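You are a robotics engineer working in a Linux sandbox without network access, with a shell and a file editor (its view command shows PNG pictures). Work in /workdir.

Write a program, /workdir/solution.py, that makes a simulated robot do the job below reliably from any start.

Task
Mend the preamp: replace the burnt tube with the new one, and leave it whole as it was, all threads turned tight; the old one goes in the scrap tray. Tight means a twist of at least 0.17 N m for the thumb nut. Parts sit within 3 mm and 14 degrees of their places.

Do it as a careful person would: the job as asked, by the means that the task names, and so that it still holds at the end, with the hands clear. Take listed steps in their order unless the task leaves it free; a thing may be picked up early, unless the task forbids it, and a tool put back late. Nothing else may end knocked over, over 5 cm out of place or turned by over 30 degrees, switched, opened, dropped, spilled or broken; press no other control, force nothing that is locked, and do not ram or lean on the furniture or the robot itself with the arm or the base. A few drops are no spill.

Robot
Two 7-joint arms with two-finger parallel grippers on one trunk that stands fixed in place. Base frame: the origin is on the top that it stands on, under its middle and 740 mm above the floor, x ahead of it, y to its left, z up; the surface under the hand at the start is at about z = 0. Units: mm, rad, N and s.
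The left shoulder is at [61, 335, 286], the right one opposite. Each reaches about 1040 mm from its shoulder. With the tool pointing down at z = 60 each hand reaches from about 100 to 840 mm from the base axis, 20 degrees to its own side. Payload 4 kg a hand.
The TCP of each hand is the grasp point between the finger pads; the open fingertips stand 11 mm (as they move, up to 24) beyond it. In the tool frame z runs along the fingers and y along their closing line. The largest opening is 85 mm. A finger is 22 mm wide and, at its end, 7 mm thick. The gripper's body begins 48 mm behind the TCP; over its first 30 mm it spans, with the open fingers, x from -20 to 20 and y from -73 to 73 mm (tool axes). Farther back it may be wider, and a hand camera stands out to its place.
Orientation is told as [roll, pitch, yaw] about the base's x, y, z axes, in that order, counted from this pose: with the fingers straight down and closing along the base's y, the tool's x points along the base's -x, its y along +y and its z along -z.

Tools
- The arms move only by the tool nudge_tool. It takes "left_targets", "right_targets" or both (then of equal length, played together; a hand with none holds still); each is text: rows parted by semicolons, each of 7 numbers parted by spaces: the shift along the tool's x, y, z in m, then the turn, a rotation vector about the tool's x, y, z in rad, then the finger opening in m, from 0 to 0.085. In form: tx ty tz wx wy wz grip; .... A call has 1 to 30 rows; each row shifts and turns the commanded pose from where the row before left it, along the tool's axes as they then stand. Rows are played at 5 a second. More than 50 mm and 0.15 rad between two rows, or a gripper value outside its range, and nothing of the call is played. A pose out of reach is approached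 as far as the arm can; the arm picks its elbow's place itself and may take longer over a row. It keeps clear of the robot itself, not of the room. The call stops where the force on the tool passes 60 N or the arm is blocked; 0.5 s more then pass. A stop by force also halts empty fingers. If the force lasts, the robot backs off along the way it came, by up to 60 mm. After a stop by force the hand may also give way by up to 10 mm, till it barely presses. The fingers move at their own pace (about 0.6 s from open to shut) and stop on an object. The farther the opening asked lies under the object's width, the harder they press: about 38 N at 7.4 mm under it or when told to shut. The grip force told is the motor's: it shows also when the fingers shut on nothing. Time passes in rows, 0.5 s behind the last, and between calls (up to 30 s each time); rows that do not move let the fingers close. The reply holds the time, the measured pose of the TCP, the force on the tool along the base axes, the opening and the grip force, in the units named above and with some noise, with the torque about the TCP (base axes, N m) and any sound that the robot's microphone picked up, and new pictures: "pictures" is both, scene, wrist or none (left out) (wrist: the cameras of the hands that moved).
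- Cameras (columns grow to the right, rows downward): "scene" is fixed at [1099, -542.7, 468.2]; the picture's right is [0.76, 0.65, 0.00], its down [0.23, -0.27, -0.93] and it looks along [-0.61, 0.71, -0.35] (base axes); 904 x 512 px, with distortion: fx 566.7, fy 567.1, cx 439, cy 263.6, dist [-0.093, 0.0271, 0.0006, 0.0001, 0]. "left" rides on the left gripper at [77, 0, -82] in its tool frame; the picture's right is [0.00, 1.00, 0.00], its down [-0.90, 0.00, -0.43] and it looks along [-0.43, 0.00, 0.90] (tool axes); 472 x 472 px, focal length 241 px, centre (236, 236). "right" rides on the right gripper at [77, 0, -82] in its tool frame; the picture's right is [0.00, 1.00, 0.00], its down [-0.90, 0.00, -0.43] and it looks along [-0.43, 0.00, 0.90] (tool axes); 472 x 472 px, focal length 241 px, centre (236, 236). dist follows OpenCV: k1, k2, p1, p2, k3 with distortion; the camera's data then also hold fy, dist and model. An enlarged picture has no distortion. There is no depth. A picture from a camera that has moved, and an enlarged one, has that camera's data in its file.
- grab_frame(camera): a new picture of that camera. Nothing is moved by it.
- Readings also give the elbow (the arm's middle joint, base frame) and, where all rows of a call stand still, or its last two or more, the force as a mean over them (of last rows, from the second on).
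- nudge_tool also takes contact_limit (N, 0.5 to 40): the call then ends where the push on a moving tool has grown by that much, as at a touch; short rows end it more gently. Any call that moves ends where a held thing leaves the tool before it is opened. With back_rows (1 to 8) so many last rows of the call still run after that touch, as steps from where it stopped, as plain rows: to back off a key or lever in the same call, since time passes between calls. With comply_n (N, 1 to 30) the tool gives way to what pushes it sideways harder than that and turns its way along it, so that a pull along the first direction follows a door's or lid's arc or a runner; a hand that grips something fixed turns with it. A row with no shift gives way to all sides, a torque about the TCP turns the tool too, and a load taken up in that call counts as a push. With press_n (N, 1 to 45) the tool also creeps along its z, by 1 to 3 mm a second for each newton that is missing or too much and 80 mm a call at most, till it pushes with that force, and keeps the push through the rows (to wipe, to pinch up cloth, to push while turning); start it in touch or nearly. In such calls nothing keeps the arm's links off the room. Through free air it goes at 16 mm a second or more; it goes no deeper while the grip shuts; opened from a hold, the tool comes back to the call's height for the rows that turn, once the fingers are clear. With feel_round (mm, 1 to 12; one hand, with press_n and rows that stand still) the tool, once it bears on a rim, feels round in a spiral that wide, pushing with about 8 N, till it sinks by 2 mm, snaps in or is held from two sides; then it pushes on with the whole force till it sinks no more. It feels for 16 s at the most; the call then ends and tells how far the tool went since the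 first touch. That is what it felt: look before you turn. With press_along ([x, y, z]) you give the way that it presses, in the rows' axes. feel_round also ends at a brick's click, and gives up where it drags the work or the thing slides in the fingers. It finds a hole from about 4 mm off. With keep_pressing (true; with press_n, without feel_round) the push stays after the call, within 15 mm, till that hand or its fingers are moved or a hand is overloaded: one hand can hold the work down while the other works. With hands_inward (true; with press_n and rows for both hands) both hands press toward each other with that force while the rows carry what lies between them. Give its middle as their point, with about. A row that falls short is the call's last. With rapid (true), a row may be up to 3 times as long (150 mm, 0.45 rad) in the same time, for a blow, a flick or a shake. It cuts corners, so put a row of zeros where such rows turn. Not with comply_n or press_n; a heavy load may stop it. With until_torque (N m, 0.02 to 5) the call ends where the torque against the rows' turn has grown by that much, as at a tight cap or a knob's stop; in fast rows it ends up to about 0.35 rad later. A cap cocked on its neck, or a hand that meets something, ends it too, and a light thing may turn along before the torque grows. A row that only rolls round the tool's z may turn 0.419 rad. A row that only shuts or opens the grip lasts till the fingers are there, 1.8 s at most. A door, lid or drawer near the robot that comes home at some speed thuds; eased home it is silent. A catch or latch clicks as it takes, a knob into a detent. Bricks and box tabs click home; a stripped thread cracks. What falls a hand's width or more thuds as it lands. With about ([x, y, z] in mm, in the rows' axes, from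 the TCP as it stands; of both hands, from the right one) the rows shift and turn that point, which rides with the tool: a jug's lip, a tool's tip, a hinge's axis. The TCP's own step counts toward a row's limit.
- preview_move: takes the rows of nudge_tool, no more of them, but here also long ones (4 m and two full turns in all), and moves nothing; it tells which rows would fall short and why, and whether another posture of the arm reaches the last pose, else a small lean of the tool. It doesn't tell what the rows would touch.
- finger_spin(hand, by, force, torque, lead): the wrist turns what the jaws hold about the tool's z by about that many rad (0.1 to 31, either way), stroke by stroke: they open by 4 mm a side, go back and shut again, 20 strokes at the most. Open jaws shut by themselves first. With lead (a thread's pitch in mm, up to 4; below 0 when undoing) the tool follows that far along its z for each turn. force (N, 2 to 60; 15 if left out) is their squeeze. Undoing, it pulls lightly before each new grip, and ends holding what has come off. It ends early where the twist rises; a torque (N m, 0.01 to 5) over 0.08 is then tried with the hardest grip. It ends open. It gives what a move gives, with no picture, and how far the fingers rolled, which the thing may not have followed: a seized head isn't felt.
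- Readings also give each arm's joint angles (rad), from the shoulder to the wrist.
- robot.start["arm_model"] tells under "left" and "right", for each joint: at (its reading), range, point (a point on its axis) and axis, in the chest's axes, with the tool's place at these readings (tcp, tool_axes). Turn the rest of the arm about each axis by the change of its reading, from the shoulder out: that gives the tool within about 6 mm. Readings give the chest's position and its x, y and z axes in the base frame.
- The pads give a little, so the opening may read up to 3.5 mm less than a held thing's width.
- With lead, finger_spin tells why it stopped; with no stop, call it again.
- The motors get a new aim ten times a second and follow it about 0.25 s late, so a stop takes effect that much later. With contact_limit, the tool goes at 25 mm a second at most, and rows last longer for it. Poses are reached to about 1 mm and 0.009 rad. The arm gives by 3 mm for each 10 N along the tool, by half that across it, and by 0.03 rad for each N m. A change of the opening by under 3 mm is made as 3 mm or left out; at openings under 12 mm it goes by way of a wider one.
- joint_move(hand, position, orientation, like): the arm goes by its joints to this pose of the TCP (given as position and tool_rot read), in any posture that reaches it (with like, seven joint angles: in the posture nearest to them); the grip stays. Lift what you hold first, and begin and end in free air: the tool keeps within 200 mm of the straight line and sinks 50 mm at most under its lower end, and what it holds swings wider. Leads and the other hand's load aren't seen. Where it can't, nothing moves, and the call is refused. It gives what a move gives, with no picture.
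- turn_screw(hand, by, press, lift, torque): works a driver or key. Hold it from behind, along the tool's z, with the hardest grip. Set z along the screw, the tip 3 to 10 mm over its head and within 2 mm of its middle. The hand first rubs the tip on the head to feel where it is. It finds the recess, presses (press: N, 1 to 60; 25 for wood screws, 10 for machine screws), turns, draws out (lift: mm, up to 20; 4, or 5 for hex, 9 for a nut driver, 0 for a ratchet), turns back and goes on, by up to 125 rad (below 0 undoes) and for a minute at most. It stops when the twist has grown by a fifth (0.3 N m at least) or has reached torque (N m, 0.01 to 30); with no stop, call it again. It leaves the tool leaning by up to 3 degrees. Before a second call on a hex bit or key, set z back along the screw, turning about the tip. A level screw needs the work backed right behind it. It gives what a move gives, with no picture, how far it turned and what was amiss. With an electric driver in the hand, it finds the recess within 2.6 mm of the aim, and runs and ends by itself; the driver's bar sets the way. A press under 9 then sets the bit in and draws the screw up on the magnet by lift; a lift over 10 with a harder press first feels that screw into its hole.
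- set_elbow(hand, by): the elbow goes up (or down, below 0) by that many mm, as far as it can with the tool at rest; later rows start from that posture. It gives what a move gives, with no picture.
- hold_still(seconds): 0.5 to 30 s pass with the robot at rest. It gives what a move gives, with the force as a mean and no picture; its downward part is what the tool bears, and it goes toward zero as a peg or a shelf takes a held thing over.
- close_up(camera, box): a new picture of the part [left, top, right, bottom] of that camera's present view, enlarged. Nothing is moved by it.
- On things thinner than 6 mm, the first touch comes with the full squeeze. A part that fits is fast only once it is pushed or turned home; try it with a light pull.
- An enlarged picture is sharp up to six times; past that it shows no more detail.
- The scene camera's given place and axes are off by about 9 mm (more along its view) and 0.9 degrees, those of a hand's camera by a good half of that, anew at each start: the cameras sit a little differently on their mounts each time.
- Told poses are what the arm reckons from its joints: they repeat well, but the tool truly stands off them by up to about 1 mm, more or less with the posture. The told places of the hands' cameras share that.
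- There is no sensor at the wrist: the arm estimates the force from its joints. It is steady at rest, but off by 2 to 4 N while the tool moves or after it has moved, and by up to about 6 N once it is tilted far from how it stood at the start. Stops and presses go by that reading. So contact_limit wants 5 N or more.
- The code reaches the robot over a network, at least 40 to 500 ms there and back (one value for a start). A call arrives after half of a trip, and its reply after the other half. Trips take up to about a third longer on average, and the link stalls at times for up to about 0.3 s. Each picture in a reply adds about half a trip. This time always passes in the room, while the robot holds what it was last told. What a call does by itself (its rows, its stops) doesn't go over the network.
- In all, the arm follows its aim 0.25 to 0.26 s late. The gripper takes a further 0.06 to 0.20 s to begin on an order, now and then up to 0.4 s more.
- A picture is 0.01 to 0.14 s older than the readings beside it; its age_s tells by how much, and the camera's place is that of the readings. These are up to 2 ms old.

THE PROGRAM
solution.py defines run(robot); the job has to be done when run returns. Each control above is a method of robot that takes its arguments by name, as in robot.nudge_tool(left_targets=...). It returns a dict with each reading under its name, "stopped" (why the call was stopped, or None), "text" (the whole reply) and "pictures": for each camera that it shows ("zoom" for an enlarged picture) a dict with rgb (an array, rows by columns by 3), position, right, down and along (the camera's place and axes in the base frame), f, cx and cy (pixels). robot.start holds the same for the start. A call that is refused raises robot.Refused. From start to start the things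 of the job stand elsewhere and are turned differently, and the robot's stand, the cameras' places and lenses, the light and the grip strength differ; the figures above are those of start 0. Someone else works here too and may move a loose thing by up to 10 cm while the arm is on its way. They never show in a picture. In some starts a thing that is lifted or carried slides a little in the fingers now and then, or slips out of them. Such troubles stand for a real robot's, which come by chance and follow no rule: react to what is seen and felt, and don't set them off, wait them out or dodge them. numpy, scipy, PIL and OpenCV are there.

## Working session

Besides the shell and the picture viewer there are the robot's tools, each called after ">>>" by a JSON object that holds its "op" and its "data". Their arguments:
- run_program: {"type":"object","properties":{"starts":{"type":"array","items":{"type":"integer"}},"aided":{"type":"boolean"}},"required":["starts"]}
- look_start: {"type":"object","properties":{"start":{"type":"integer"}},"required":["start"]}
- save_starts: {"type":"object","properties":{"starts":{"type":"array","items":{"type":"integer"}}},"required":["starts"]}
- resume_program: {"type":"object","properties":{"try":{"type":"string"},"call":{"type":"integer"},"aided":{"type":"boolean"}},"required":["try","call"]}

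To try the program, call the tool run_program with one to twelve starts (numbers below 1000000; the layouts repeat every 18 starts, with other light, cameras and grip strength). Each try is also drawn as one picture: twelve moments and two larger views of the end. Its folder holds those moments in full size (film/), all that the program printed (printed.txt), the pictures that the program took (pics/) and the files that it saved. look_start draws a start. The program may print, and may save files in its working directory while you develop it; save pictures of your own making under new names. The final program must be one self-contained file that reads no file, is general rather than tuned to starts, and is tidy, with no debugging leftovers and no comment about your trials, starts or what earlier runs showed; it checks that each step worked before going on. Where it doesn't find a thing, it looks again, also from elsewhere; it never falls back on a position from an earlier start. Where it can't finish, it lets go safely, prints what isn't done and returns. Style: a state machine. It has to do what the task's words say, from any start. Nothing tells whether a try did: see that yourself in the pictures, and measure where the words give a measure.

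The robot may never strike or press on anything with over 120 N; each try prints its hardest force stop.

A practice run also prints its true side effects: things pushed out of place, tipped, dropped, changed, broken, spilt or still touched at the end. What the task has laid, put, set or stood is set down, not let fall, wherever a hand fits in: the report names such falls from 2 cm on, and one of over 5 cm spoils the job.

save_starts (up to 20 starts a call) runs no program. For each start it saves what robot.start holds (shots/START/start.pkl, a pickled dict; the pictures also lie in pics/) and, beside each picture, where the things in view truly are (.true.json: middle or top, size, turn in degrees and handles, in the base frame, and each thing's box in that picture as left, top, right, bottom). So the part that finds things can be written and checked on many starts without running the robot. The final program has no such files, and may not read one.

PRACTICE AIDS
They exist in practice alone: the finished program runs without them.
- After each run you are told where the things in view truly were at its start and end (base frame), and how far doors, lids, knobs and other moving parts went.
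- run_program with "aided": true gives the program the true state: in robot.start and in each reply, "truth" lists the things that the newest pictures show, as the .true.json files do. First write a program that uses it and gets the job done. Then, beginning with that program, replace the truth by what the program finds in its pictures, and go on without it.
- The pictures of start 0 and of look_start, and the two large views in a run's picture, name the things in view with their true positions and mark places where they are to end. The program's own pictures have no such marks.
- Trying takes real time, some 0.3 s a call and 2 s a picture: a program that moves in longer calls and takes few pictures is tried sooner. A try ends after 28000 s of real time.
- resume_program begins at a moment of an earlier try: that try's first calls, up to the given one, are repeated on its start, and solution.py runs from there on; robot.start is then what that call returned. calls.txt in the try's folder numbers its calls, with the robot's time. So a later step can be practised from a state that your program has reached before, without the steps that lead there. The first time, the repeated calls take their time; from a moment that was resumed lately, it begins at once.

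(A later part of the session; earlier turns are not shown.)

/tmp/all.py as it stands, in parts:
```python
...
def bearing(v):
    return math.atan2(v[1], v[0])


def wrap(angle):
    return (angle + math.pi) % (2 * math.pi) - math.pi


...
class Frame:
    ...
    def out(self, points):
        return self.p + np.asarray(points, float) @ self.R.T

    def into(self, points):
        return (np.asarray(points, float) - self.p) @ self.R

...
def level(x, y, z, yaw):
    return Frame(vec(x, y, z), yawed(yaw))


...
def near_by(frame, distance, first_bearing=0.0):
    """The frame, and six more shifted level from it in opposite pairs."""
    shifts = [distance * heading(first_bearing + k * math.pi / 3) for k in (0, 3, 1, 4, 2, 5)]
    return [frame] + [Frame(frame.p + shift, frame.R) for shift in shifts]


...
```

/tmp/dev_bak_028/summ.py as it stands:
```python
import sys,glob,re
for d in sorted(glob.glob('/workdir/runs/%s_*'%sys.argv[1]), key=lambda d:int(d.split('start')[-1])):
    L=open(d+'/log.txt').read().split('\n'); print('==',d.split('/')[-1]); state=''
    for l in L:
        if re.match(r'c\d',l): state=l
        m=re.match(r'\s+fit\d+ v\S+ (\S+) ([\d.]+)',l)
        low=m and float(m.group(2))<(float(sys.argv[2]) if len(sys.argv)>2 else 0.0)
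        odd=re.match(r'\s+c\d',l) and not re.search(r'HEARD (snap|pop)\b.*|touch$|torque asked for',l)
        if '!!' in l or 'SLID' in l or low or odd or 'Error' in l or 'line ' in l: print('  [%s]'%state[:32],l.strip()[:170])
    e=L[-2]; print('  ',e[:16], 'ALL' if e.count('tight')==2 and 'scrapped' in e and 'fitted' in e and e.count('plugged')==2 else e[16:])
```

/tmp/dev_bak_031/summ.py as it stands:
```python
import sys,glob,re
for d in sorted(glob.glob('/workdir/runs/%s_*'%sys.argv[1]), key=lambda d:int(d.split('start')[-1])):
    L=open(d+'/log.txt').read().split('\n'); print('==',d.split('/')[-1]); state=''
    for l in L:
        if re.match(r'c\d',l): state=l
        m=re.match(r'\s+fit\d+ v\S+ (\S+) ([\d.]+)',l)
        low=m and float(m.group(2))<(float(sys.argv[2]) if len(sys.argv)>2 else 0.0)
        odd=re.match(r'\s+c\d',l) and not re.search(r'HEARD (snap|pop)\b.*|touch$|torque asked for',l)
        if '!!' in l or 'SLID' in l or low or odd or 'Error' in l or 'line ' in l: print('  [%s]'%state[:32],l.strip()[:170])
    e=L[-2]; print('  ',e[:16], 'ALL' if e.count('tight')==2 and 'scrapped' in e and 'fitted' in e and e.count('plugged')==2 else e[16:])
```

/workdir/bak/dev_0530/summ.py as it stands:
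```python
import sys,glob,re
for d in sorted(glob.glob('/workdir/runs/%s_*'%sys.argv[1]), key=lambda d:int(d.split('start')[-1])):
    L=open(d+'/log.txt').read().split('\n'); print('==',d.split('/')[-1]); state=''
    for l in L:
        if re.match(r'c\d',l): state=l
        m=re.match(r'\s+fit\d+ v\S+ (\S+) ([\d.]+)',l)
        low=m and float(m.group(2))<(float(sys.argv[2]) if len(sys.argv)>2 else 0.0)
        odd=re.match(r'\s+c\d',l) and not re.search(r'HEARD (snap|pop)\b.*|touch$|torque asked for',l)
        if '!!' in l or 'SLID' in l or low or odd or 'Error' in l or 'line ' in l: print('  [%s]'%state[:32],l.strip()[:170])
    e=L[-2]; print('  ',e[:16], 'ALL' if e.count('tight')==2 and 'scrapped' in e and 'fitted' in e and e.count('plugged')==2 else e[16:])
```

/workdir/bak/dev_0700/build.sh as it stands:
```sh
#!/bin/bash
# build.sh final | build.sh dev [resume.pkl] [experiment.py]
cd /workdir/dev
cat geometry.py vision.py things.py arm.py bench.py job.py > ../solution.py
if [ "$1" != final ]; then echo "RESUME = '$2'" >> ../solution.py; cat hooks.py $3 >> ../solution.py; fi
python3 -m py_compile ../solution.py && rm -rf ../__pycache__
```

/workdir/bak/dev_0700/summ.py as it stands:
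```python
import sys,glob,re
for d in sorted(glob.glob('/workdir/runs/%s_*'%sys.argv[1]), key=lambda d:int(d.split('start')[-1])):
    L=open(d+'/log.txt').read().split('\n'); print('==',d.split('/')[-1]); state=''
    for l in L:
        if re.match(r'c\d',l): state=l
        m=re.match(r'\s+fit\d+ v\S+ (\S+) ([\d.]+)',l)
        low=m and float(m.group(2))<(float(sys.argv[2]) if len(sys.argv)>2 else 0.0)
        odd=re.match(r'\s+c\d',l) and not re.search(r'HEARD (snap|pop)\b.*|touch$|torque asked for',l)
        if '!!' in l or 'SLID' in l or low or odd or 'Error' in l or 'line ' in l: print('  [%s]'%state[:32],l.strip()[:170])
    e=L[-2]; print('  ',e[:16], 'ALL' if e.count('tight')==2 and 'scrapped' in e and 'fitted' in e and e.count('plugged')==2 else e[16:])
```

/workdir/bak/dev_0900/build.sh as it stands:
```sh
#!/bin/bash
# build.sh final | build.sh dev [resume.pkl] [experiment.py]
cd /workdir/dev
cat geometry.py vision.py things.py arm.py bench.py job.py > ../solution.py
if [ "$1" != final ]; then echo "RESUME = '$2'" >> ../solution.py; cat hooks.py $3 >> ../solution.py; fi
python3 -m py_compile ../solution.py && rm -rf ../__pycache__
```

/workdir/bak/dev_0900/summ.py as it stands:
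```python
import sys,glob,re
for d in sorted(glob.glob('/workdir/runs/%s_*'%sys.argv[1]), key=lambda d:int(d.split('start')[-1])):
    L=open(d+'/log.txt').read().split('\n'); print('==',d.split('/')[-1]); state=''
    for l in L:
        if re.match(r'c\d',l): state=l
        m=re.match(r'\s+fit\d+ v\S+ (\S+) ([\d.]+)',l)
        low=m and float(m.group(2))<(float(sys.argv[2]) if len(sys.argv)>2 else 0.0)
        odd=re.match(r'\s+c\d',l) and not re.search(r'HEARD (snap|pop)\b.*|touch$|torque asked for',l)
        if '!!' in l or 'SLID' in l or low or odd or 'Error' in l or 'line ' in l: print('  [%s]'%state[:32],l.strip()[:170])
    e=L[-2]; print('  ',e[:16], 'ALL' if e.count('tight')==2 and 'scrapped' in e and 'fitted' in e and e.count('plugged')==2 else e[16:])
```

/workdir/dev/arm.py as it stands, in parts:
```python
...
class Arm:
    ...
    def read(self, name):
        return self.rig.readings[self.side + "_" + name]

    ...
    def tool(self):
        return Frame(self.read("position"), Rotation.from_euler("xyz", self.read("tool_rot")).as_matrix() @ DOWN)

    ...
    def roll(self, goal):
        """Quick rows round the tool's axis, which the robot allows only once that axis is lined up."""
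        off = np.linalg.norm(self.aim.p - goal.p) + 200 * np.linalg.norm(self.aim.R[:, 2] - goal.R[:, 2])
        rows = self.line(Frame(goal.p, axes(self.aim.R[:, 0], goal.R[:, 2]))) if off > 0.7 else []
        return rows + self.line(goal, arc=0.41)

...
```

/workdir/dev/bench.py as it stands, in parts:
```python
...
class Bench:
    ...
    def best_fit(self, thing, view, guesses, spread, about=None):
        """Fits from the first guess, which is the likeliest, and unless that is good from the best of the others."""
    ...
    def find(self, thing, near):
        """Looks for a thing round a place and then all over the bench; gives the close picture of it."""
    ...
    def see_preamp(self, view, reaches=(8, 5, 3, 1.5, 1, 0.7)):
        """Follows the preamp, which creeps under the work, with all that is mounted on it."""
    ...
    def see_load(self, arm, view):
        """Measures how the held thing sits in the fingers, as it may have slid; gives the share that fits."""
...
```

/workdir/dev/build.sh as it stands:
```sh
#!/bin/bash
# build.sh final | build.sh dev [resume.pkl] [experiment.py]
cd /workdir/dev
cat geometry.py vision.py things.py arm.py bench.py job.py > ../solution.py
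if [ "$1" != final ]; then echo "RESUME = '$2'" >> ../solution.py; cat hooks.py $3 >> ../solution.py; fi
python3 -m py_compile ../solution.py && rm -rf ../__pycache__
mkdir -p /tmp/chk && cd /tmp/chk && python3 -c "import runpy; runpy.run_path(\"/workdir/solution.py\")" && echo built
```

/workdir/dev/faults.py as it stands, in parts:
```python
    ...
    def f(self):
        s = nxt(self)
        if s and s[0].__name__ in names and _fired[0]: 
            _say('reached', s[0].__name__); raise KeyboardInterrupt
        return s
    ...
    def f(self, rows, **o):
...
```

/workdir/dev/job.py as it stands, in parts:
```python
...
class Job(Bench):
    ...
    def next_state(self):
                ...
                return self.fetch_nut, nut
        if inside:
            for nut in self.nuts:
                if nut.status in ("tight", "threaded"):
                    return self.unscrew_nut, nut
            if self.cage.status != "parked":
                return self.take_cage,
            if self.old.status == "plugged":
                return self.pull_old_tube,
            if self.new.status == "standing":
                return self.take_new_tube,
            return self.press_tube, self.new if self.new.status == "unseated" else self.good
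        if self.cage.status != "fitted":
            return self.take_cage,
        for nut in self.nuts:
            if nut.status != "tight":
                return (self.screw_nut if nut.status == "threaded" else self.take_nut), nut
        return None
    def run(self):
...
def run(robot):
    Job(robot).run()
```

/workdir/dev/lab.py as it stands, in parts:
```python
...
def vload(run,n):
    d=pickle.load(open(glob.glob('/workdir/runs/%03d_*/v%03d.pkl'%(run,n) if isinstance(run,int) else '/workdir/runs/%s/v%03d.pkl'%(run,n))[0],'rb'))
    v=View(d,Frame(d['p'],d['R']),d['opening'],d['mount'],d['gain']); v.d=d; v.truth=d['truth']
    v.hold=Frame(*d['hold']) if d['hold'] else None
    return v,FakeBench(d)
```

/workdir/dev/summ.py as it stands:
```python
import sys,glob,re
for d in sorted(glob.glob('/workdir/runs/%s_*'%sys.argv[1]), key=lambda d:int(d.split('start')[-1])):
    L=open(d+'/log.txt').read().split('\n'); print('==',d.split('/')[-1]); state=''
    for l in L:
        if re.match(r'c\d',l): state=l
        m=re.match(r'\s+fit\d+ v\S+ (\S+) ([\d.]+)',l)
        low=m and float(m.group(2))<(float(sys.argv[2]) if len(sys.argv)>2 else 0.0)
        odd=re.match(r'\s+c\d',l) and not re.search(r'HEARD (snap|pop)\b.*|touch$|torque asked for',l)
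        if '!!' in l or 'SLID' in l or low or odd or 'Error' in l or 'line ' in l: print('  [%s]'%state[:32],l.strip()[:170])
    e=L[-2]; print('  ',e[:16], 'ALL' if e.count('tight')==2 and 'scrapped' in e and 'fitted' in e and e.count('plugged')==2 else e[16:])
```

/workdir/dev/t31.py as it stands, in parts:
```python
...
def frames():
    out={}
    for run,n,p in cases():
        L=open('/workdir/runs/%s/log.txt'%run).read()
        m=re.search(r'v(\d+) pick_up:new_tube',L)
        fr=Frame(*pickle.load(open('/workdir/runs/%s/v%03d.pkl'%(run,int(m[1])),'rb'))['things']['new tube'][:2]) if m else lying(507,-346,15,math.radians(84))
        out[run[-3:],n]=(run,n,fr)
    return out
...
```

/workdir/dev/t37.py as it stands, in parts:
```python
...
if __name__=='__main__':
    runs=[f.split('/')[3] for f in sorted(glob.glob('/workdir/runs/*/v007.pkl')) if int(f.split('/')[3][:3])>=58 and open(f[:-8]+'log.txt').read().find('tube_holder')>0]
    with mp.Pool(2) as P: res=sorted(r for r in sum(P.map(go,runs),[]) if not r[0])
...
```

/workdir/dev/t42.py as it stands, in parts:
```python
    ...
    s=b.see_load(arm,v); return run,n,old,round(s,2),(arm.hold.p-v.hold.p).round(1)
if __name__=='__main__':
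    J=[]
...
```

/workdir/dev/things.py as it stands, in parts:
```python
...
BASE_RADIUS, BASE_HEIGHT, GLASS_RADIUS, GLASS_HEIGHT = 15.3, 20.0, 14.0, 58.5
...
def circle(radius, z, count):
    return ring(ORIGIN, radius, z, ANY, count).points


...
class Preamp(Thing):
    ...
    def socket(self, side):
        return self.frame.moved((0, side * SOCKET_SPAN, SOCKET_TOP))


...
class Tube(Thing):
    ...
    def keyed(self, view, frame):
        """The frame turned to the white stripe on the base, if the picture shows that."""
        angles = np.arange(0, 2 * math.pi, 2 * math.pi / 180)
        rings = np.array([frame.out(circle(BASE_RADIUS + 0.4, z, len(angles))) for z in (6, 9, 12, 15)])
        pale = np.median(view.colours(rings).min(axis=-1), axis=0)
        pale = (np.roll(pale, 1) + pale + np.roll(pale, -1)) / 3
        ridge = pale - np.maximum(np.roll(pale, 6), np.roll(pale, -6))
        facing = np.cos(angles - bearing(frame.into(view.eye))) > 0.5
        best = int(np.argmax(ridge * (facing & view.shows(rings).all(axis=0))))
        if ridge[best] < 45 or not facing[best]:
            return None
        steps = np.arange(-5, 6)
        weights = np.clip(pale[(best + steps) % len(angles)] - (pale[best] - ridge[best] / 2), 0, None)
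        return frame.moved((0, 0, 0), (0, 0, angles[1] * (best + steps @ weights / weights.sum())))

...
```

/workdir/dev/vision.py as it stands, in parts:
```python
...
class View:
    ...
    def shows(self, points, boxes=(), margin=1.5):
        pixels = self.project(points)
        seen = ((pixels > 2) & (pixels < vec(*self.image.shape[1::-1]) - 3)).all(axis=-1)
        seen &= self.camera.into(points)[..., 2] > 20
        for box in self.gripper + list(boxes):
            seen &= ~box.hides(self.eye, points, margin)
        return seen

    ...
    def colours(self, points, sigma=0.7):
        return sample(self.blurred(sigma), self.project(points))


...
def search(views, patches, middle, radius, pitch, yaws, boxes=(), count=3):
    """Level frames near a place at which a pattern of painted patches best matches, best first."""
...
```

```bash
cd /workdir/dev; cat > t43.py <<'E'
exec(open('lab.py').read())
import multiprocessing as mp, re
def go(run):
    L=open('/workdir/runs/%s/log.txt'%run).read()
    m=re.search(r'pull_old_tube\n\s+fit\d+ v(\d+) see_preamp',L)
    if not m: return None
    v,b=vload(run,int(m[1])); b.see_preamp(v)
    cap = np.vstack([circle(r, GLASS_HEIGHT + math.sqrt(GLASS_RADIUS ** 2 - r ** 2), 12) for r in (3, 6, 9)])
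    pale=[np.median(v.colours(b.preamp.socket(s).out(cap)).min(axis=1)) for s in (-1,1)]
    ridges=[]
    for n in sorted(set(int(x) for x in re.findall(r'v(\d+) take_new_tube:new_tube',L))):
        v,b=vload(run,n); t=b.new; frame,s=b.best_fit(t,v,near_by(level(*t.frame.p,0),5.),(3,3,.5,.02,.02,0))
        angles = np.arange(0, 2 * math.pi, 2 * math.pi / 180)
        rings = np.array([frame.out(circle(BASE_RADIUS + 0.4, z, len(angles))) for z in (6, 9, 12, 15)])
        p = np.median(v.colours(rings).min(axis=-1), axis=0); p = (np.roll(p, 1) + p + np.roll(p, -1)) / 3
        ridge = p - np.maximum(np.roll(p, 6), np.roll(p, -6))
        facing = np.cos(angles - bearing(frame.into(v.eye))) > 0.5
        ridges.append(int((ridge*(facing & v.shows(rings).all(axis=0))).max()))
    return run[-3:],np.round(pale),ridges
if __name__=='__main__':
    runs=[f.split('/')[3] for f in sorted(glob.glob('/workdir/runs/*/v007.pkl')) if int(f.split('/')[3][:3])>=58 and open(f[:-8]+'log.txt').read().find('tube_holder')>0]
    with mp.Pool(2) as P: res=[r for r in P.map(go,runs) if r]
    print(len(res),[(r[0],r[1]) for r in sorted(res,key=lambda r:r[1][1]-r[1][0])[:6]])
    R=[r for r in res if len(r[2])>1]
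    print([(r[0],r[2]) for r in sorted(R,key=lambda r:r[2][-2])[:8]])
    print([(r[0],r[2]) for r in sorted(R,key=lambda r:-max(r[2][:-2],default=0))[:8]], collections.Counter(len(r[2])-1 for r in R))
E
time python3 t43.py
```

```text
69 [('143', array([104., 188.], dtype=float32)), ('152', array([116., 208.], dtype=float32)), ('158', array([117., 215.], dtype=float32)), ('198', array([145., 244.], dtype=float32)), ('200', array([111., 211.], dtype=float32)), ('121', array([125., 227.], dtype=float32))]
[('191', [0, 0, 48, 74]), ('168', [50, 83]), ('126', [0, 0, 55, 14]), ('153', [56, 106]), ('159', [0, 62, 47]), ('162', [0, 0, 62, 25]), ('167', [0, 0, 62, 69]), ('123', [0, 63, 36])]
[('171', [14, 101, 89]), ('120', [0, 145, 100]), ('121', [0, 132, 98]), ('122', [0, 101, 56]), ('123', [0, 63, 36]), ('124', [0, 118, 53]), ('125', [113, 90]), ('126', [0, 0, 55, 14])] Counter({2: 38, 1: 15, 3: 11, 4: 4})
real	0m16.107s
user	0m28.411s
sys	0m0.805s
```

```bash
cd /workdir/dev; cat > t44.py <<'E'
exec(open('lab.py').read())
import multiprocessing as mp, re
def go(run):
    L=open('/workdir/runs/%s/log.txt'%run).read()
    m=re.search(r'plug_new_tube.*\n.*\n\s+fit\d+ v(\d+) see_load:new',L)
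    if not m: return None
    v,b=vload(run,int(m[1])); t=b.new; arm=b.arms[0]; arm.load=t; arm.hold=v.hold; t.frame=None; b.see_load(arm,v); frame=v.tool@arm.hold
    angles = np.arange(0, 2 * math.pi, 2 * math.pi / 180)
    rings = np.array([frame.out(circle(BASE_RADIUS + 0.4, z, len(angles))) for z in (6, 9, 12, 15)])
    p = np.median(v.colours(rings).min(axis=-1), axis=0); p = (np.roll(p, 1) + p + np.roll(p, -1)) / 3
    ridge = (p - np.maximum(np.roll(p, 6), np.roll(p, -6)))*((np.cos(angles - bearing(frame.into(v.eye))) > 0.5) & v.shows(rings).all(axis=0))
    far=np.cos(angles)<math.cos(0.3)
    return run[-3:],int(ridge[~far].max()),int(math.degrees(wrap(angles[ridge.argmax()]))),int(ridge[far].max())
if __name__=='__main__':
    runs=[f.split('/')[3] for f in sorted(glob.glob('/workdir/runs/*/v007.pkl')) if int(f.split('/')[3][:3])>=58 and open(f[:-8]+'log.txt').read().find('tube_holder')>0]
    with mp.Pool(2) as P: res=[r for r in P.map(go,runs) if r]
    print(len(res),sorted(res,key=lambda r:r[1])[:12]); print(sorted(res,key=lambda r:-r[3])[:6]); print(sorted(res,key=lambda r:-abs(r[2]))[:8])
E
time python3 t44.py
```

```text
68 [('194', 1, 0, 0), ('127', 38, 0, 0), ('158', 45, 2, 0), ('200', 46, 0, 0), ('134', 49, 0, 0), ('176', 49, -3, 0), ('197', 49, -1, 0), ('139', 53, 0, 0), ('154', 54, -1, 0), ('170', 54, 0, 0), ('140', 56, 0, 0), ('160', 56, 0, 0)]
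[('159', 70, -1, 1), ('120', 95, 2, 0), ('121', 82, 0, 0), ('122', 94, 0, 0), ('123', 68, 4, 0), ('124', 94, 8, 0)]
[('124', 94, 8, 0), ('132', 100, 8, 0), ('168', 79, 6, 0), ('177', 96, 6, 0), ('123', 68, 4, 0), ('155', 61, 4, 0), ('131', 72, -3, 0), ('149', 58, -3, 0)]
real	0m21.012s
user	0m38.114s
sys	0m0.405s
```

```bash
cd /workdir/dev; sed -i 's/if ridge\[best\] < 45 or/if ridge[best] < 28 or/' things.py; grep -n "ridge\[best\] <" things.py; ./build.sh dev
```

```text
268:        if ridge[best] < 28 or not facing[best]:
built
```

>>> {"op": "run_program", "data": {"starts": [202,203,204,205,206,207,208,209,210,211,212,213]}}

```text
start 202: the program ran to its end; ended at 1022 s after 318 calls; force stops 0; side effects: none; picture: runs/092_start202/film.png
truly, at the start (base frame, mm): tube cage middle [555.0, -40.0, 106.0], turned 90.0 degrees; tube middle [555.0, -65.0, 96.0], turned 90.0 degrees; tube middle [507.0, -346.0, 15.0], turned -96.0 degrees; thumb nut middle [555.0, -134.0, 73.0], turned 90.0 degrees; thumb nut middle [555.0, 54.0, 73.0], turned 90.0 degrees; burnt tube middle [555.0, -15.0, 96.0], turned 90.0 degrees; scrap tray top [560.0, 175.0, 13.0], turned 90.0 degrees; preamp leaflet middle [250.0, -30.0, 133.0], turned 90.0 degrees; tube preamp middle [527.0, -40.0, 61.0], turned 90.0 degrees; scrap tray middle [560.0, 175.0, 20.0], turned 90.0 degrees
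truly, at the end (base frame, mm): tube cage middle [556.0, -39.0, 106.0], turned 90.0 degrees; tube middle [555.0, -65.0, 96.0], turned 90.0 degrees; tube middle [556.0, -15.0, 96.0], turned 88.0 degrees; thumb nut middle [555.0, -134.0, 73.0], turned -134.0 degrees; thumb nut middle [556.0, 54.0, 73.0], turned -63.0 degrees; burnt tube middle [562.0, 174.0, 28.0], turned -93.0 degrees; scrap tray top [560.0, 175.0, 13.0], turned 90.0 degrees; teal band shirt middle [351.0, 531.0, 35.0], its own corners (two of the hem, then the upper outer ends) [[291.0, 507.0, 1.0], [342.0, 554.0, 1.0], [457.0, 520.0, 1.0], [376.0, 492.0, 1.0]], the middle of its top edge [367.0, 510.0, 77.0], 17% lying open
The preamp is mended.

start 203: the program ran to its end; ended at 1054 s after 329 calls; force stops 0; side effects: none; picture: runs/092_start203/film.png
truly, at the start (base frame, mm): tube cage middle [456.0, 46.0, 106.0], turned 135.0 degrees; tube middle [474.0, 28.0, 96.0], turned 135.0 degrees; tube middle [731.0, -155.0, 15.0], turned 170.0 degrees; thumb nut middle [523.0, -21.0, 73.0], turned 135.0 degrees; thumb nut middle [390.0, 112.0, 73.0], turned 135.0 degrees; burnt tube middle [438.0, 64.0, 96.0], turned 135.0 degrees; scrap tray top [308.0, 202.0, 13.0], turned 135.0 degrees; preamp leaflet middle [234.0, -162.0, 133.0], turned 135.0 degrees; scrap tray middle [308.0, 202.0, 20.0], turned 135.0 degrees; tube preamp middle [436.0, 26.0, 61.0], turned 135.0 degrees; brown work board middle [453.0, 57.0, 13.0], turned 135.0 degrees
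truly, at the end (base frame, mm): tube cage middle [457.0, 46.0, 106.0], turned 135.0 degrees; tube middle [474.0, 29.0, 96.0], turned 135.0 degrees; tube middle [438.0, 64.0, 96.0], turned 137.0 degrees; thumb nut middle [522.0, -20.0, 73.0], turned 36.0 degrees; thumb nut middle [389.0, 113.0, 73.0], turned 62.0 degrees; burnt tube middle [307.0, 203.0, 28.0], turned -43.0 degrees; scrap tray top [308.0, 202.0, 13.0], turned 135.0 degrees
The preamp is mended.

start 204: the program ran to its end; ended at 974 s after 293 calls; force stops 0; side effects: none; picture: runs/092_start204/film.png
truly, at the start (base frame, mm): tube cage middle [555.0, 60.0, 106.0], turned 90.0 degrees; tube middle [555.0, 35.0, 96.0], turned 90.0 degrees; tube middle [634.0, -122.0, 24.0], turned -93.0 degrees; thumb nut middle [555.0, -34.0, 73.0], turned 90.0 degrees; thumb nut middle [555.0, 154.0, 73.0], turned 90.0 degrees; burnt tube middle [555.0, 85.0, 96.0], turned 90.0 degrees; scrap tray top [560.0, 275.0, 13.0], turned 90.0 degrees; preamp leaflet middle [250.0, 70.0, 133.0], turned 90.0 degrees; tube preamp middle [527.0, 60.0, 61.0], turned 90.0 degrees; scrap tray middle [560.0, 275.0, 20.0], turned 90.0 degrees; brown work board middle [560.0, 70.0, 13.0], turned 90.0 degrees
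truly, at the end (base frame, mm): tube cage middle [556.0, 61.0, 106.0], turned 90.0 degrees; tube middle [555.0, 35.0, 96.0], turned 90.0 degrees; tube middle [556.0, 85.0, 96.0], turned 90.0 degrees; thumb nut middle [555.0, -34.0, 73.0], turned 3.0 degrees; thumb nut middle [556.0, 154.0, 73.0], turned 12.0 degrees; burnt tube middle [562.0, 269.0, 28.0], turned -92.0 degrees; scrap tray top [560.0, 275.0, 13.0], turned 90.0 degrees; teal band shirt middle [351.0, 631.0, 35.0], its own corners (two of the hem, then the upper outer ends) [[291.0, 607.0, 1.0], [342.0, 654.0, 1.0], [457.0, 620.0, 1.0], [376.0, 592.0, 1.0]], the middle of its top edge [367.0, 610.0, 77.0], 17% lying open; scrap tray middle [560.0, 275.0, 20.0], turned 90.0 degrees
The preamp is mended.

start 205: the program ran to its end; ended at 970 s after 300 calls; force stops 0; side effects: none; picture: runs/092_start205/film.png
truly, at the start (base frame, mm): tube cage middle [555.0, 110.0, 106.0], turned 90.0 degrees; tube middle [555.0, 85.0, 96.0], turned 90.0 degrees; tube middle [562.0, -292.0, 15.0], turned 96.0 degrees; thumb nut middle [555.0, 16.0, 73.0], turned 90.0 degrees; thumb nut middle [555.0, 204.0, 73.0], turned 90.0 degrees; burnt tube middle [555.0, 135.0, 96.0], turned 90.0 degrees; scrap tray top [560.0, 325.0, 13.0], turned 90.0 degrees; preamp leaflet middle [250.0, 120.0, 133.0], turned 90.0 degrees; tube preamp middle [527.0, 110.0, 61.0], turned 90.0 degrees
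truly, at the end (base frame, mm): tube cage middle [557.0, 110.0, 106.0], turned 90.0 degrees; tube middle [556.0, 85.0, 96.0], turned 90.0 degrees; tube middle [556.0, 135.0, 96.0], turned 91.0 degrees; thumb nut middle [556.0, 16.0, 73.0], turned -143.0 degrees; thumb nut middle [556.0, 204.0, 73.0], turned -53.0 degrees; burnt tube middle [558.0, 323.0, 28.0], turned -87.0 degrees; scrap tray top [560.0, 325.0, 13.0], turned 90.0 degrees; scrap tray middle [560.0, 325.0, 20.0], turned 90.0 degrees; teal band shirt middle [351.0, 681.0, 35.0], its own corners (two of the hem, then the upper outer ends) [[291.0, 657.0, 1.0], [341.0, 704.0, 1.0], [457.0, 671.0, 1.0], [375.0, 642.0, 1.0]], the middle of its top edge [367.0, 660.0, 77.0], 17% lying open
The preamp is mended.

start 206: the program ran to its end; ended at 1071 s after 311 calls; force stops 0; side effects: none; picture: runs/092_start206/film.png
truly, at the start (base frame, mm): tube cage middle [505.0, 60.0, 106.0], turned 90.0 degrees; tube middle [505.0, 35.0, 96.0], turned 90.0 degrees; tube middle [442.0, -199.0, 22.0], turned -145.0 degrees; thumb nut middle [505.0, -34.0, 73.0], turned 90.0 degrees; thumb nut middle [505.0, 154.0, 73.0], turned 90.0 degrees; burnt tube middle [505.0, 85.0, 96.0], turned 90.0 degrees; scrap tray top [510.0, 275.0, 13.0], turned 90.0 degrees; tube preamp middle [477.0, 60.0, 61.0], turned 90.0 degrees; scrap tray middle [510.0, 275.0, 20.0], turned 90.0 degrees; preamp leaflet middle [200.0, 70.0, 133.0], turned 90.0 degrees; brown work board middle [510.0, 70.0, 13.0], turned 90.0 degrees
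truly, at the end (base frame, mm): tube cage middle [507.0, 60.0, 106.0], turned 90.0 degrees; tube middle [506.0, 35.0, 96.0], turned 90.0 degrees; tube middle [506.0, 85.0, 96.0], turned 89.0 degrees; thumb nut middle [506.0, -34.0, 73.0], turned -138.0 degrees; thumb nut middle [506.0, 154.0, 73.0], turned -118.0 degrees; burnt tube middle [511.0, 274.0, 28.0], turned -86.0 degrees; scrap tray top [510.0, 275.0, 13.0], turned 90.0 degrees; scrap tray middle [510.0, 275.0, 20.0], turned 90.0 degrees; teal band shirt middle [301.0, 631.0, 35.0], its own corners (two of the hem, then the upper outer ends) [[241.0, 607.0, 1.0], [292.0, 654.0, 1.0], [407.0, 620.0, 1.0], [326.0, 592.0, 1.0]], the middle of its top edge [317.0, 610.0, 77.0], 17% lying open
The preamp is mended.

start 207: the program ran to its end; ended at 1045 s after 312 calls; force stops 0; side effects: none; picture: runs/092_start207/film.png
truly, at the start (base frame, mm): tube cage middle [505.0, 10.0, 106.0], turned 90.0 degrees; tube middle [505.0, -15.0, 96.0], turned 90.0 degrees; tube middle [434.0, -194.0, 24.0], turned -93.0 degrees; thumb nut middle [505.0, -84.0, 73.0], turned 90.0 degrees; thumb nut middle [505.0, 104.0, 73.0], turned 90.0 degrees; burnt tube middle [505.0, 35.0, 96.0], turned 90.0 degrees; scrap tray top [510.0, 225.0, 13.0], turned 90.0 degrees; tube preamp middle [477.0, 10.0, 61.0], turned 90.0 degrees; preamp leaflet middle [200.0, 20.0, 133.0], turned 90.0 degrees; brown work board middle [510.0, 20.0, 13.0], turned 90.0 degrees; scrap tray middle [510.0, 225.0, 20.0], turned 90.0 degrees
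truly, at the end (base frame, mm): tube cage middle [506.0, 11.0, 106.0], turned 90.0 degrees; tube middle [505.0, -14.0, 96.0], turned 90.0 degrees; tube middle [505.0, 36.0, 96.0], turned 92.0 degrees; thumb nut middle [504.0, -83.0, 73.0], turned -3.0 degrees; thumb nut middle [505.0, 105.0, 73.0], turned -67.0 degrees; burnt tube middle [510.0, 225.0, 28.0], turned -86.0 degrees; scrap tray top [510.0, 226.0, 13.0], turned 90.0 degrees; teal band shirt middle [301.0, 581.0, 35.0], its own corners (two of the hem, then the upper outer ends) [[241.0, 557.0, 1.0], [291.0, 604.0, 1.0], [407.0, 571.0, 1.0], [325.0, 542.0, 1.0]], the middle of its top edge [317.0, 560.0, 77.0], 17% lying open; scrap tray middle [510.0, 226.0, 20.0], turned 90.0 degrees
The preamp is mended.

start 208: the program ran to its end; ended at 1213 s after 340 calls; force stops 0; side effects: none; picture: runs/092_start208/film.png
truly, at the start (base frame, mm): tube cage middle [456.0, 46.0, 106.0], turned 135.0 degrees; tube middle [474.0, 28.0, 96.0], turned 135.0 degrees; tube middle [683.0, -129.0, 19.0], turned 12.0 degrees; thumb nut middle [523.0, -21.0, 73.0], turned 135.0 degrees; thumb nut middle [390.0, 112.0, 73.0], turned 135.0 degrees; burnt tube middle [438.0, 64.0, 96.0], turned 135.0 degrees; scrap tray top [308.0, 202.0, 13.0], turned 135.0 degrees; preamp leaflet middle [234.0, -162.0, 133.0], turned 135.0 degrees; tube preamp middle [436.0, 26.0, 61.0], turned 135.0 degrees; scrap tray middle [308.0, 202.0, 20.0], turned 135.0 degrees; brown work board middle [453.0, 57.0, 13.0], turned 135.0 degrees
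truly, at the end (base frame, mm): tube cage middle [457.0, 46.0, 106.0], turned 135.0 degrees; tube middle [474.0, 29.0, 96.0], turned 135.0 degrees; tube middle [439.0, 65.0, 96.0], turned 136.0 degrees; thumb nut middle [523.0, -20.0, 73.0], turned 27.0 degrees; thumb nut middle [391.0, 114.0, 73.0], turned -169.0 degrees; burnt tube middle [307.0, 204.0, 28.0], turned -42.0 degrees; scrap tray top [308.0, 202.0, 13.0], turned 135.0 degrees
set_down: the new tube has slid in the fingers
The preamp is mended.

start 209: the program ran to its end; ended at 972 s after 310 calls; force stops 0; side effects: none; picture: runs/092_start209/film.png
truly, at the start (base frame, mm): tube cage middle [456.0, 46.0, 106.0], turned 135.0 degrees; tube middle [474.0, 28.0, 96.0], turned 135.0 degrees; tube middle [643.0, -178.0, 15.0], turned -122.0 degrees; thumb nut middle [523.0, -21.0, 73.0], turned 135.0 degrees; thumb nut middle [390.0, 112.0, 73.0], turned 135.0 degrees; burnt tube middle [438.0, 64.0, 96.0], turned 135.0 degrees; scrap tray top [308.0, 202.0, 13.0], turned 135.0 degrees; preamp leaflet middle [234.0, -162.0, 133.0], turned 135.0 degrees; tube preamp middle [436.0, 26.0, 61.0], turned 135.0 degrees; scrap tray middle [308.0, 202.0, 20.0], turned 135.0 degrees; brown work board middle [453.0, 57.0, 13.0], turned 135.0 degrees
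truly, at the end (base frame, mm): tube cage middle [457.0, 46.0, 106.0], turned 135.0 degrees; tube middle [474.0, 29.0, 96.0], turned 135.0 degrees; tube middle [439.0, 64.0, 96.0], turned 137.0 degrees; thumb nut middle [523.0, -20.0, 73.0], turned -103.0 degrees; thumb nut middle [390.0, 113.0, 73.0], turned -83.0 degrees; burnt tube middle [306.0, 202.0, 28.0], turned -44.0 degrees; scrap tray top [308.0, 201.0, 13.0], turned 135.0 degrees
The preamp is mended.

start 210: the program ran to its end; ended at 1018 s after 318 calls; force stops 0; side effects: none; picture: runs/092_start210/film.png
truly, at the start (base frame, mm): tube cage middle [505.0, 60.0, 106.0], turned 90.0 degrees; tube middle [505.0, 35.0, 96.0], turned 90.0 degrees; tube middle [454.0, -102.0, 24.0], turned -58.0 degrees; thumb nut middle [505.0, -34.0, 73.0], turned 90.0 degrees; thumb nut middle [505.0, 154.0, 73.0], turned 90.0 degrees; burnt tube middle [505.0, 85.0, 96.0], turned 90.0 degrees; scrap tray top [510.0, 275.0, 13.0], turned 90.0 degrees; preamp leaflet middle [200.0, 69.0, 133.0], turned 90.0 degrees; tube preamp middle [477.0, 60.0, 61.0], turned 90.0 degrees
truly, at the end (base frame, mm): tube cage middle [505.0, 61.0, 106.0], turned 90.0 degrees; tube middle [504.0, 35.0, 96.0], turned 90.0 degrees; tube middle [505.0, 85.0, 96.0], turned 91.0 degrees; thumb nut middle [504.0, -34.0, 73.0], turned -153.0 degrees; thumb nut middle [505.0, 154.0, 73.0], turned 102.0 degrees; burnt tube middle [509.0, 272.0, 28.0], turned -87.0 degrees; scrap tray top [510.0, 275.0, 13.0], turned 90.0 degrees; scrap tray middle [510.0, 275.0, 20.0], turned 90.0 degrees; teal band shirt middle [301.0, 631.0, 35.0], its own corners (two of the hem, then the upper outer ends)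 [[241.0, 607.0, 1.0], [292.0, 654.0, 1.0], [407.0, 620.0, 1.0], [326.0, 592.0, 1.0]], the middle of its top edge [317.0, 610.0, 77.0], 17% lying open
take_cage: the cage is no longer where it was seen
The preamp is mended.

start 211: the program ran to its end; ended at 1136 s after 308 calls; force stops 0; side effects: none; picture: runs/092_start211/film.png
truly, at the start (base frame, mm): tube cage middle [505.0, 60.0, 106.0], turned 90.0 degrees; tube middle [505.0, 35.0, 96.0], turned 90.0 degrees; tube middle [414.0, -157.0, 24.0], turned -33.0 degrees; thumb nut middle [505.0, -34.0, 73.0], turned 90.0 degrees; thumb nut middle [505.0, 154.0, 73.0], turned 90.0 degrees; burnt tube middle [505.0, 85.0, 96.0], turned 90.0 degrees; scrap tray top [510.0, 275.0, 13.0], turned 90.0 degrees; scrap tray middle [510.0, 275.0, 20.0], turned 90.0 degrees; preamp leaflet middle [200.0, 70.0, 133.0], turned 90.0 degrees; tube preamp middle [477.0, 60.0, 61.0], turned 90.0 degrees; brown work board middle [510.0, 70.0, 13.0], turned 90.0 degrees
truly, at the end (base frame, mm): tube cage middle [506.0, 61.0, 106.0], turned 90.0 degrees; tube middle [505.0, 35.0, 96.0], turned 90.0 degrees; tube middle [506.0, 85.0, 96.0], turned 88.0 degrees; thumb nut middle [505.0, -34.0, 73.0], turned -7.0 degrees; thumb nut middle [506.0, 154.0, 73.0], turned -53.0 degrees; burnt tube middle [511.0, 276.0, 28.0], turned -86.0 degrees; scrap tray top [510.0, 275.0, 13.0], turned 90.0 degrees; scrap tray middle [510.0, 275.0, 20.0], turned 90.0 degrees; teal band shirt middle [301.0, 631.0, 35.0], its own corners (two of the hem, then the upper outer ends) [[241.0, 607.0, 1.0], [292.0, 654.0, 1.0], [407.0, 620.0, 1.0], [326.0, 592.0, 1.0]], the middle of its top edge [317.0, 610.0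, 77.0], 17% lying open
The preamp is mended.

start 212: the program ran to its end; ended at 1055 s after 332 calls; force stops 0; side effects: none; picture: runs/092_start212/film.png
truly, at the start (base frame, mm): tube cage middle [555.0, 10.0, 106.0], turned 90.0 degrees; tube middle [555.0, -15.0, 96.0], turned 90.0 degrees; tube middle [504.0, -214.0, 24.0], turned 151.0 degrees; thumb nut middle [555.0, -84.0, 73.0], turned 90.0 degrees; thumb nut middle [555.0, 104.0, 73.0], turned 90.0 degrees; burnt tube middle [555.0, 35.0, 96.0], turned 90.0 degrees; scrap tray top [560.0, 225.0, 13.0], turned 90.0 degrees; scrap tray middle [560.0, 225.0, 20.0], turned 90.0 degrees; preamp leaflet middle [250.0, 20.0, 133.0], turned 90.0 degrees; tube preamp middle [527.0, 10.0, 61.0], turned 90.0 degrees; brown work board middle [560.0, 20.0, 13.0], turned 90.0 degrees
truly, at the end (base frame, mm): tube cage middle [556.0, 11.0, 106.0], turned 90.0 degrees; tube middle [555.0, -15.0, 96.0], turned 90.0 degrees; tube middle [556.0, 35.0, 96.0], turned 92.0 degrees; thumb nut middle [555.0, -84.0, 73.0], turned -77.0 degrees; thumb nut middle [556.0, 104.0, 73.0], turned 173.0 degrees; burnt tube middle [564.0, 218.0, 28.0], turned -91.0 degrees; scrap tray top [560.0, 225.0, 13.0], turned 90.0 degrees; teal band shirt middle [351.0, 581.0, 35.0], its own corners (two of the hem, then the upper outer ends) [[291.0, 557.0, 1.0], [342.0, 604.0, 1.0], [457.0, 570.0, 1.0], [376.0, 542.0, 1.0]], the middle of its top edge [367.0, 560.0, 77.0], 17% lying open; scrap tray middle [560.0, 225.0, 20.0], turned 90.0 degrees
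The preamp is mended.

start 213: the program ran to its end; ended at 1205 s after 365 calls; force stops 0; side effects: none; picture: runs/092_start213/film.png
truly, at the start (base frame, mm): tube cage middle [505.0, 10.0, 106.0], turned 90.0 degrees; tube middle [505.0, -15.0, 96.0], turned 90.0 degrees; tube middle [554.0, -276.0, 19.0], turned -85.0 degrees; thumb nut middle [505.0, -84.0, 73.0], turned 90.0 degrees; thumb nut middle [505.0, 104.0, 73.0], turned 90.0 degrees; burnt tube middle [505.0, 35.0, 96.0], turned 90.0 degrees; scrap tray top [510.0, 225.0, 13.0], turned 90.0 degrees; preamp leaflet middle [200.0, 20.0, 133.0], turned 90.0 degrees; tube preamp middle [477.0, 10.0, 61.0], turned 90.0 degrees; scrap tray middle [510.0, 225.0, 20.0], turned 90.0 degrees; brown work board middle [510.0, 20.0, 13.0], turned 90.0 degrees
truly, at the end (base frame, mm): tube cage middle [504.0, 11.0, 106.0], turned 91.0 degrees; tube middle [504.0, -14.0, 96.0], turned 90.0 degrees; tube middle [504.0, 36.0, 96.0], turned 91.0 degrees; thumb nut middle [504.0, -83.0, 73.0], turned 0.0 degrees; thumb nut middle [504.0, 105.0, 73.0], turned 152.0 degrees; burnt tube middle [510.0, 225.0, 28.0], turned -86.0 degrees; scrap tray top [509.0, 225.0, 13.0], turned 90.0 degrees; teal band shirt middle [301.0, 581.0, 35.0], its own corners (two of the hem, then the upper outer ends) [[241.0, 557.0, 1.0], [291.0, 604.0, 1.0], [407.0, 571.0, 1.0], [325.0, 542.0, 1.0]], the middle of its top edge [317.0, 560.0, 77.0], 17% lying open; scrap tray middle [509.0, 225.0, 20.0], turned 90.0 degrees
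start_nut: the left thumb nut does not go down into its place
The preamp is mended.
```

```bash
cd /workdir/dev && python3 summ.py 092 0.6 | head -120
```

```text
== 092_start202
  [c157 t473 scrap_old_tube right] fit036 v029 scrap_old_tube:scrap_tray 0.49 [-2.53 -7.35 -0.58]
   end c318 t1022 [ ALL
== 092_start203
   end c329 t1053 [ ALL
== 092_start204
  [c0 t0 survey] fit004 v002 recognise:scrap_tray 0.52 [-2.4  2.3  0. ] [0.  0.  0.5]
  [c131 t432 pull_old_tube] fit033 v027 pull_old_tube:burnt_tube 0.58 [ 0.2  -0.97  0.05]
  [c144 t459 scrap_old_tube right] fit036 v031 see_load:burnt_tube 0.68 [ 4.8 -0.   1. ] [0.2 0.2 0.2] SLID
   end c293 t974 [( ALL
== 092_start205
  [c142 t444 scrap_old_tube left] fit034 v028 scrap_old_tube:scrap_tray 0.46 [ 3.77 -4.6   0.34]
   end c300 t970 [( ALL
== 092_start206
  [c30 t81 set_down right] fit008 v010 see_load:new_tube 0.83 [-4.3  0.1  2.5] [-0.1  1.2  0.1] SLID
   end c311 t1070 [ ALL
== 092_start207
   end c312 t1045 [ ALL
== 092_start208
  [c20 t55 fetch_tube new tube] fit007 v009 pick_up:new_tube 0.51 [ 2.67 -0.34  2.73 -0.23  1.03]
  [c31 t82 set_down right] !! c33 the new tube has slid in the fingers
   end c340 t1213 [ ALL
== 092_start209
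   end c310 t972 [( ALL
== 092_start210
  [c0 t0 survey] fit004 v001 recognise:scrap_tray 0.59 [-3.6  2.2  0. ] [0.  0.  0.1]
  [c185 t533 take_cage] fit044 v037 take_cage:cage 0.18 [-1.  -8.1  0. ] [ 0.   0.  -1.2]
  [c185 t533 take_cage] !! c189 the cage is no longer where it was seen
   end c318 t1018 [ ALL
== 092_start211
  [c0 t0 survey] fit004 v002 recognise:scrap_tray 0.46 [-4.2  2.5  0. ] [ 0.   0.  -0.2]
  [c144 t528 scrap_old_tube left] fit036 v029 see_load:burnt_tube 0.94 [ 3.9  0.1 -3.2] [-0.   0.4  0.1] SLID
  [c144 t528 scrap_old_tube left] fit037 v031 recognise:burnt_tube 0.28 [-0.1  1.2  6.1] [-1.9 -0.1 -0. ]
   end c308 t1136 [ ALL
== 092_start212
  [c217 t627 fit_cage left] fit050 v044 see_load:cage 0.96 [-0.2  0.1  6.8] [-0.2 -0.2  0.1] SLID
  [c291 t867 start_nut left] fit068 v055 start_nut:stud 0.55 [-0.13  0.05]
   end c332 t1055 [ ALL
== 092_start213
  [c151 t528 scrap_old_tube left] fit035 v029 see_load:burnt_tube 0.81 [ 2.4  0.  -3.5] [ 0.1 -0.5  0.4] SLID
  [c268 t915 start_nut right] !! c313 the left thumb nut does not go down into its place
   end c365 t1205 [ ALL
```

```bash
cd /workdir/dev && cat build.sh && wc -l geometry.py vision.py things.py arm.py bench.py job.py && ls /workdir/runs | tail -15
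```

```text
#!/bin/bash
# build.sh final | build.sh dev [resume.pkl] [experiment.py]
cd /workdir/dev
cat geometry.py vision.py things.py arm.py bench.py job.py > ../solution.py
if [ "$1" != final ]; then echo "RESUME = '$2'" >> ../solution.py; cat hooks.py $3 >> ../solution.py; fi
python3 -m py_compile ../solution.py && rm -rf ../__pycache__
mkdir -p /tmp/chk && cd /tmp/chk && python3 -c "import runpy; runpy.run_path(\"/workdir/solution.py\")" && echo built
  157 geometry.py
  276 vision.py
  345 things.py
  250 arm.py
  300 bench.py
  701 job.py
 2029 total
089_start201
090_start200
091_start197
092_start202
092_start203
092_start204
092_start205
092_start206
092_start207
092_start208
092_start209
092_start210
092_start211
092_start212
092_start213
```

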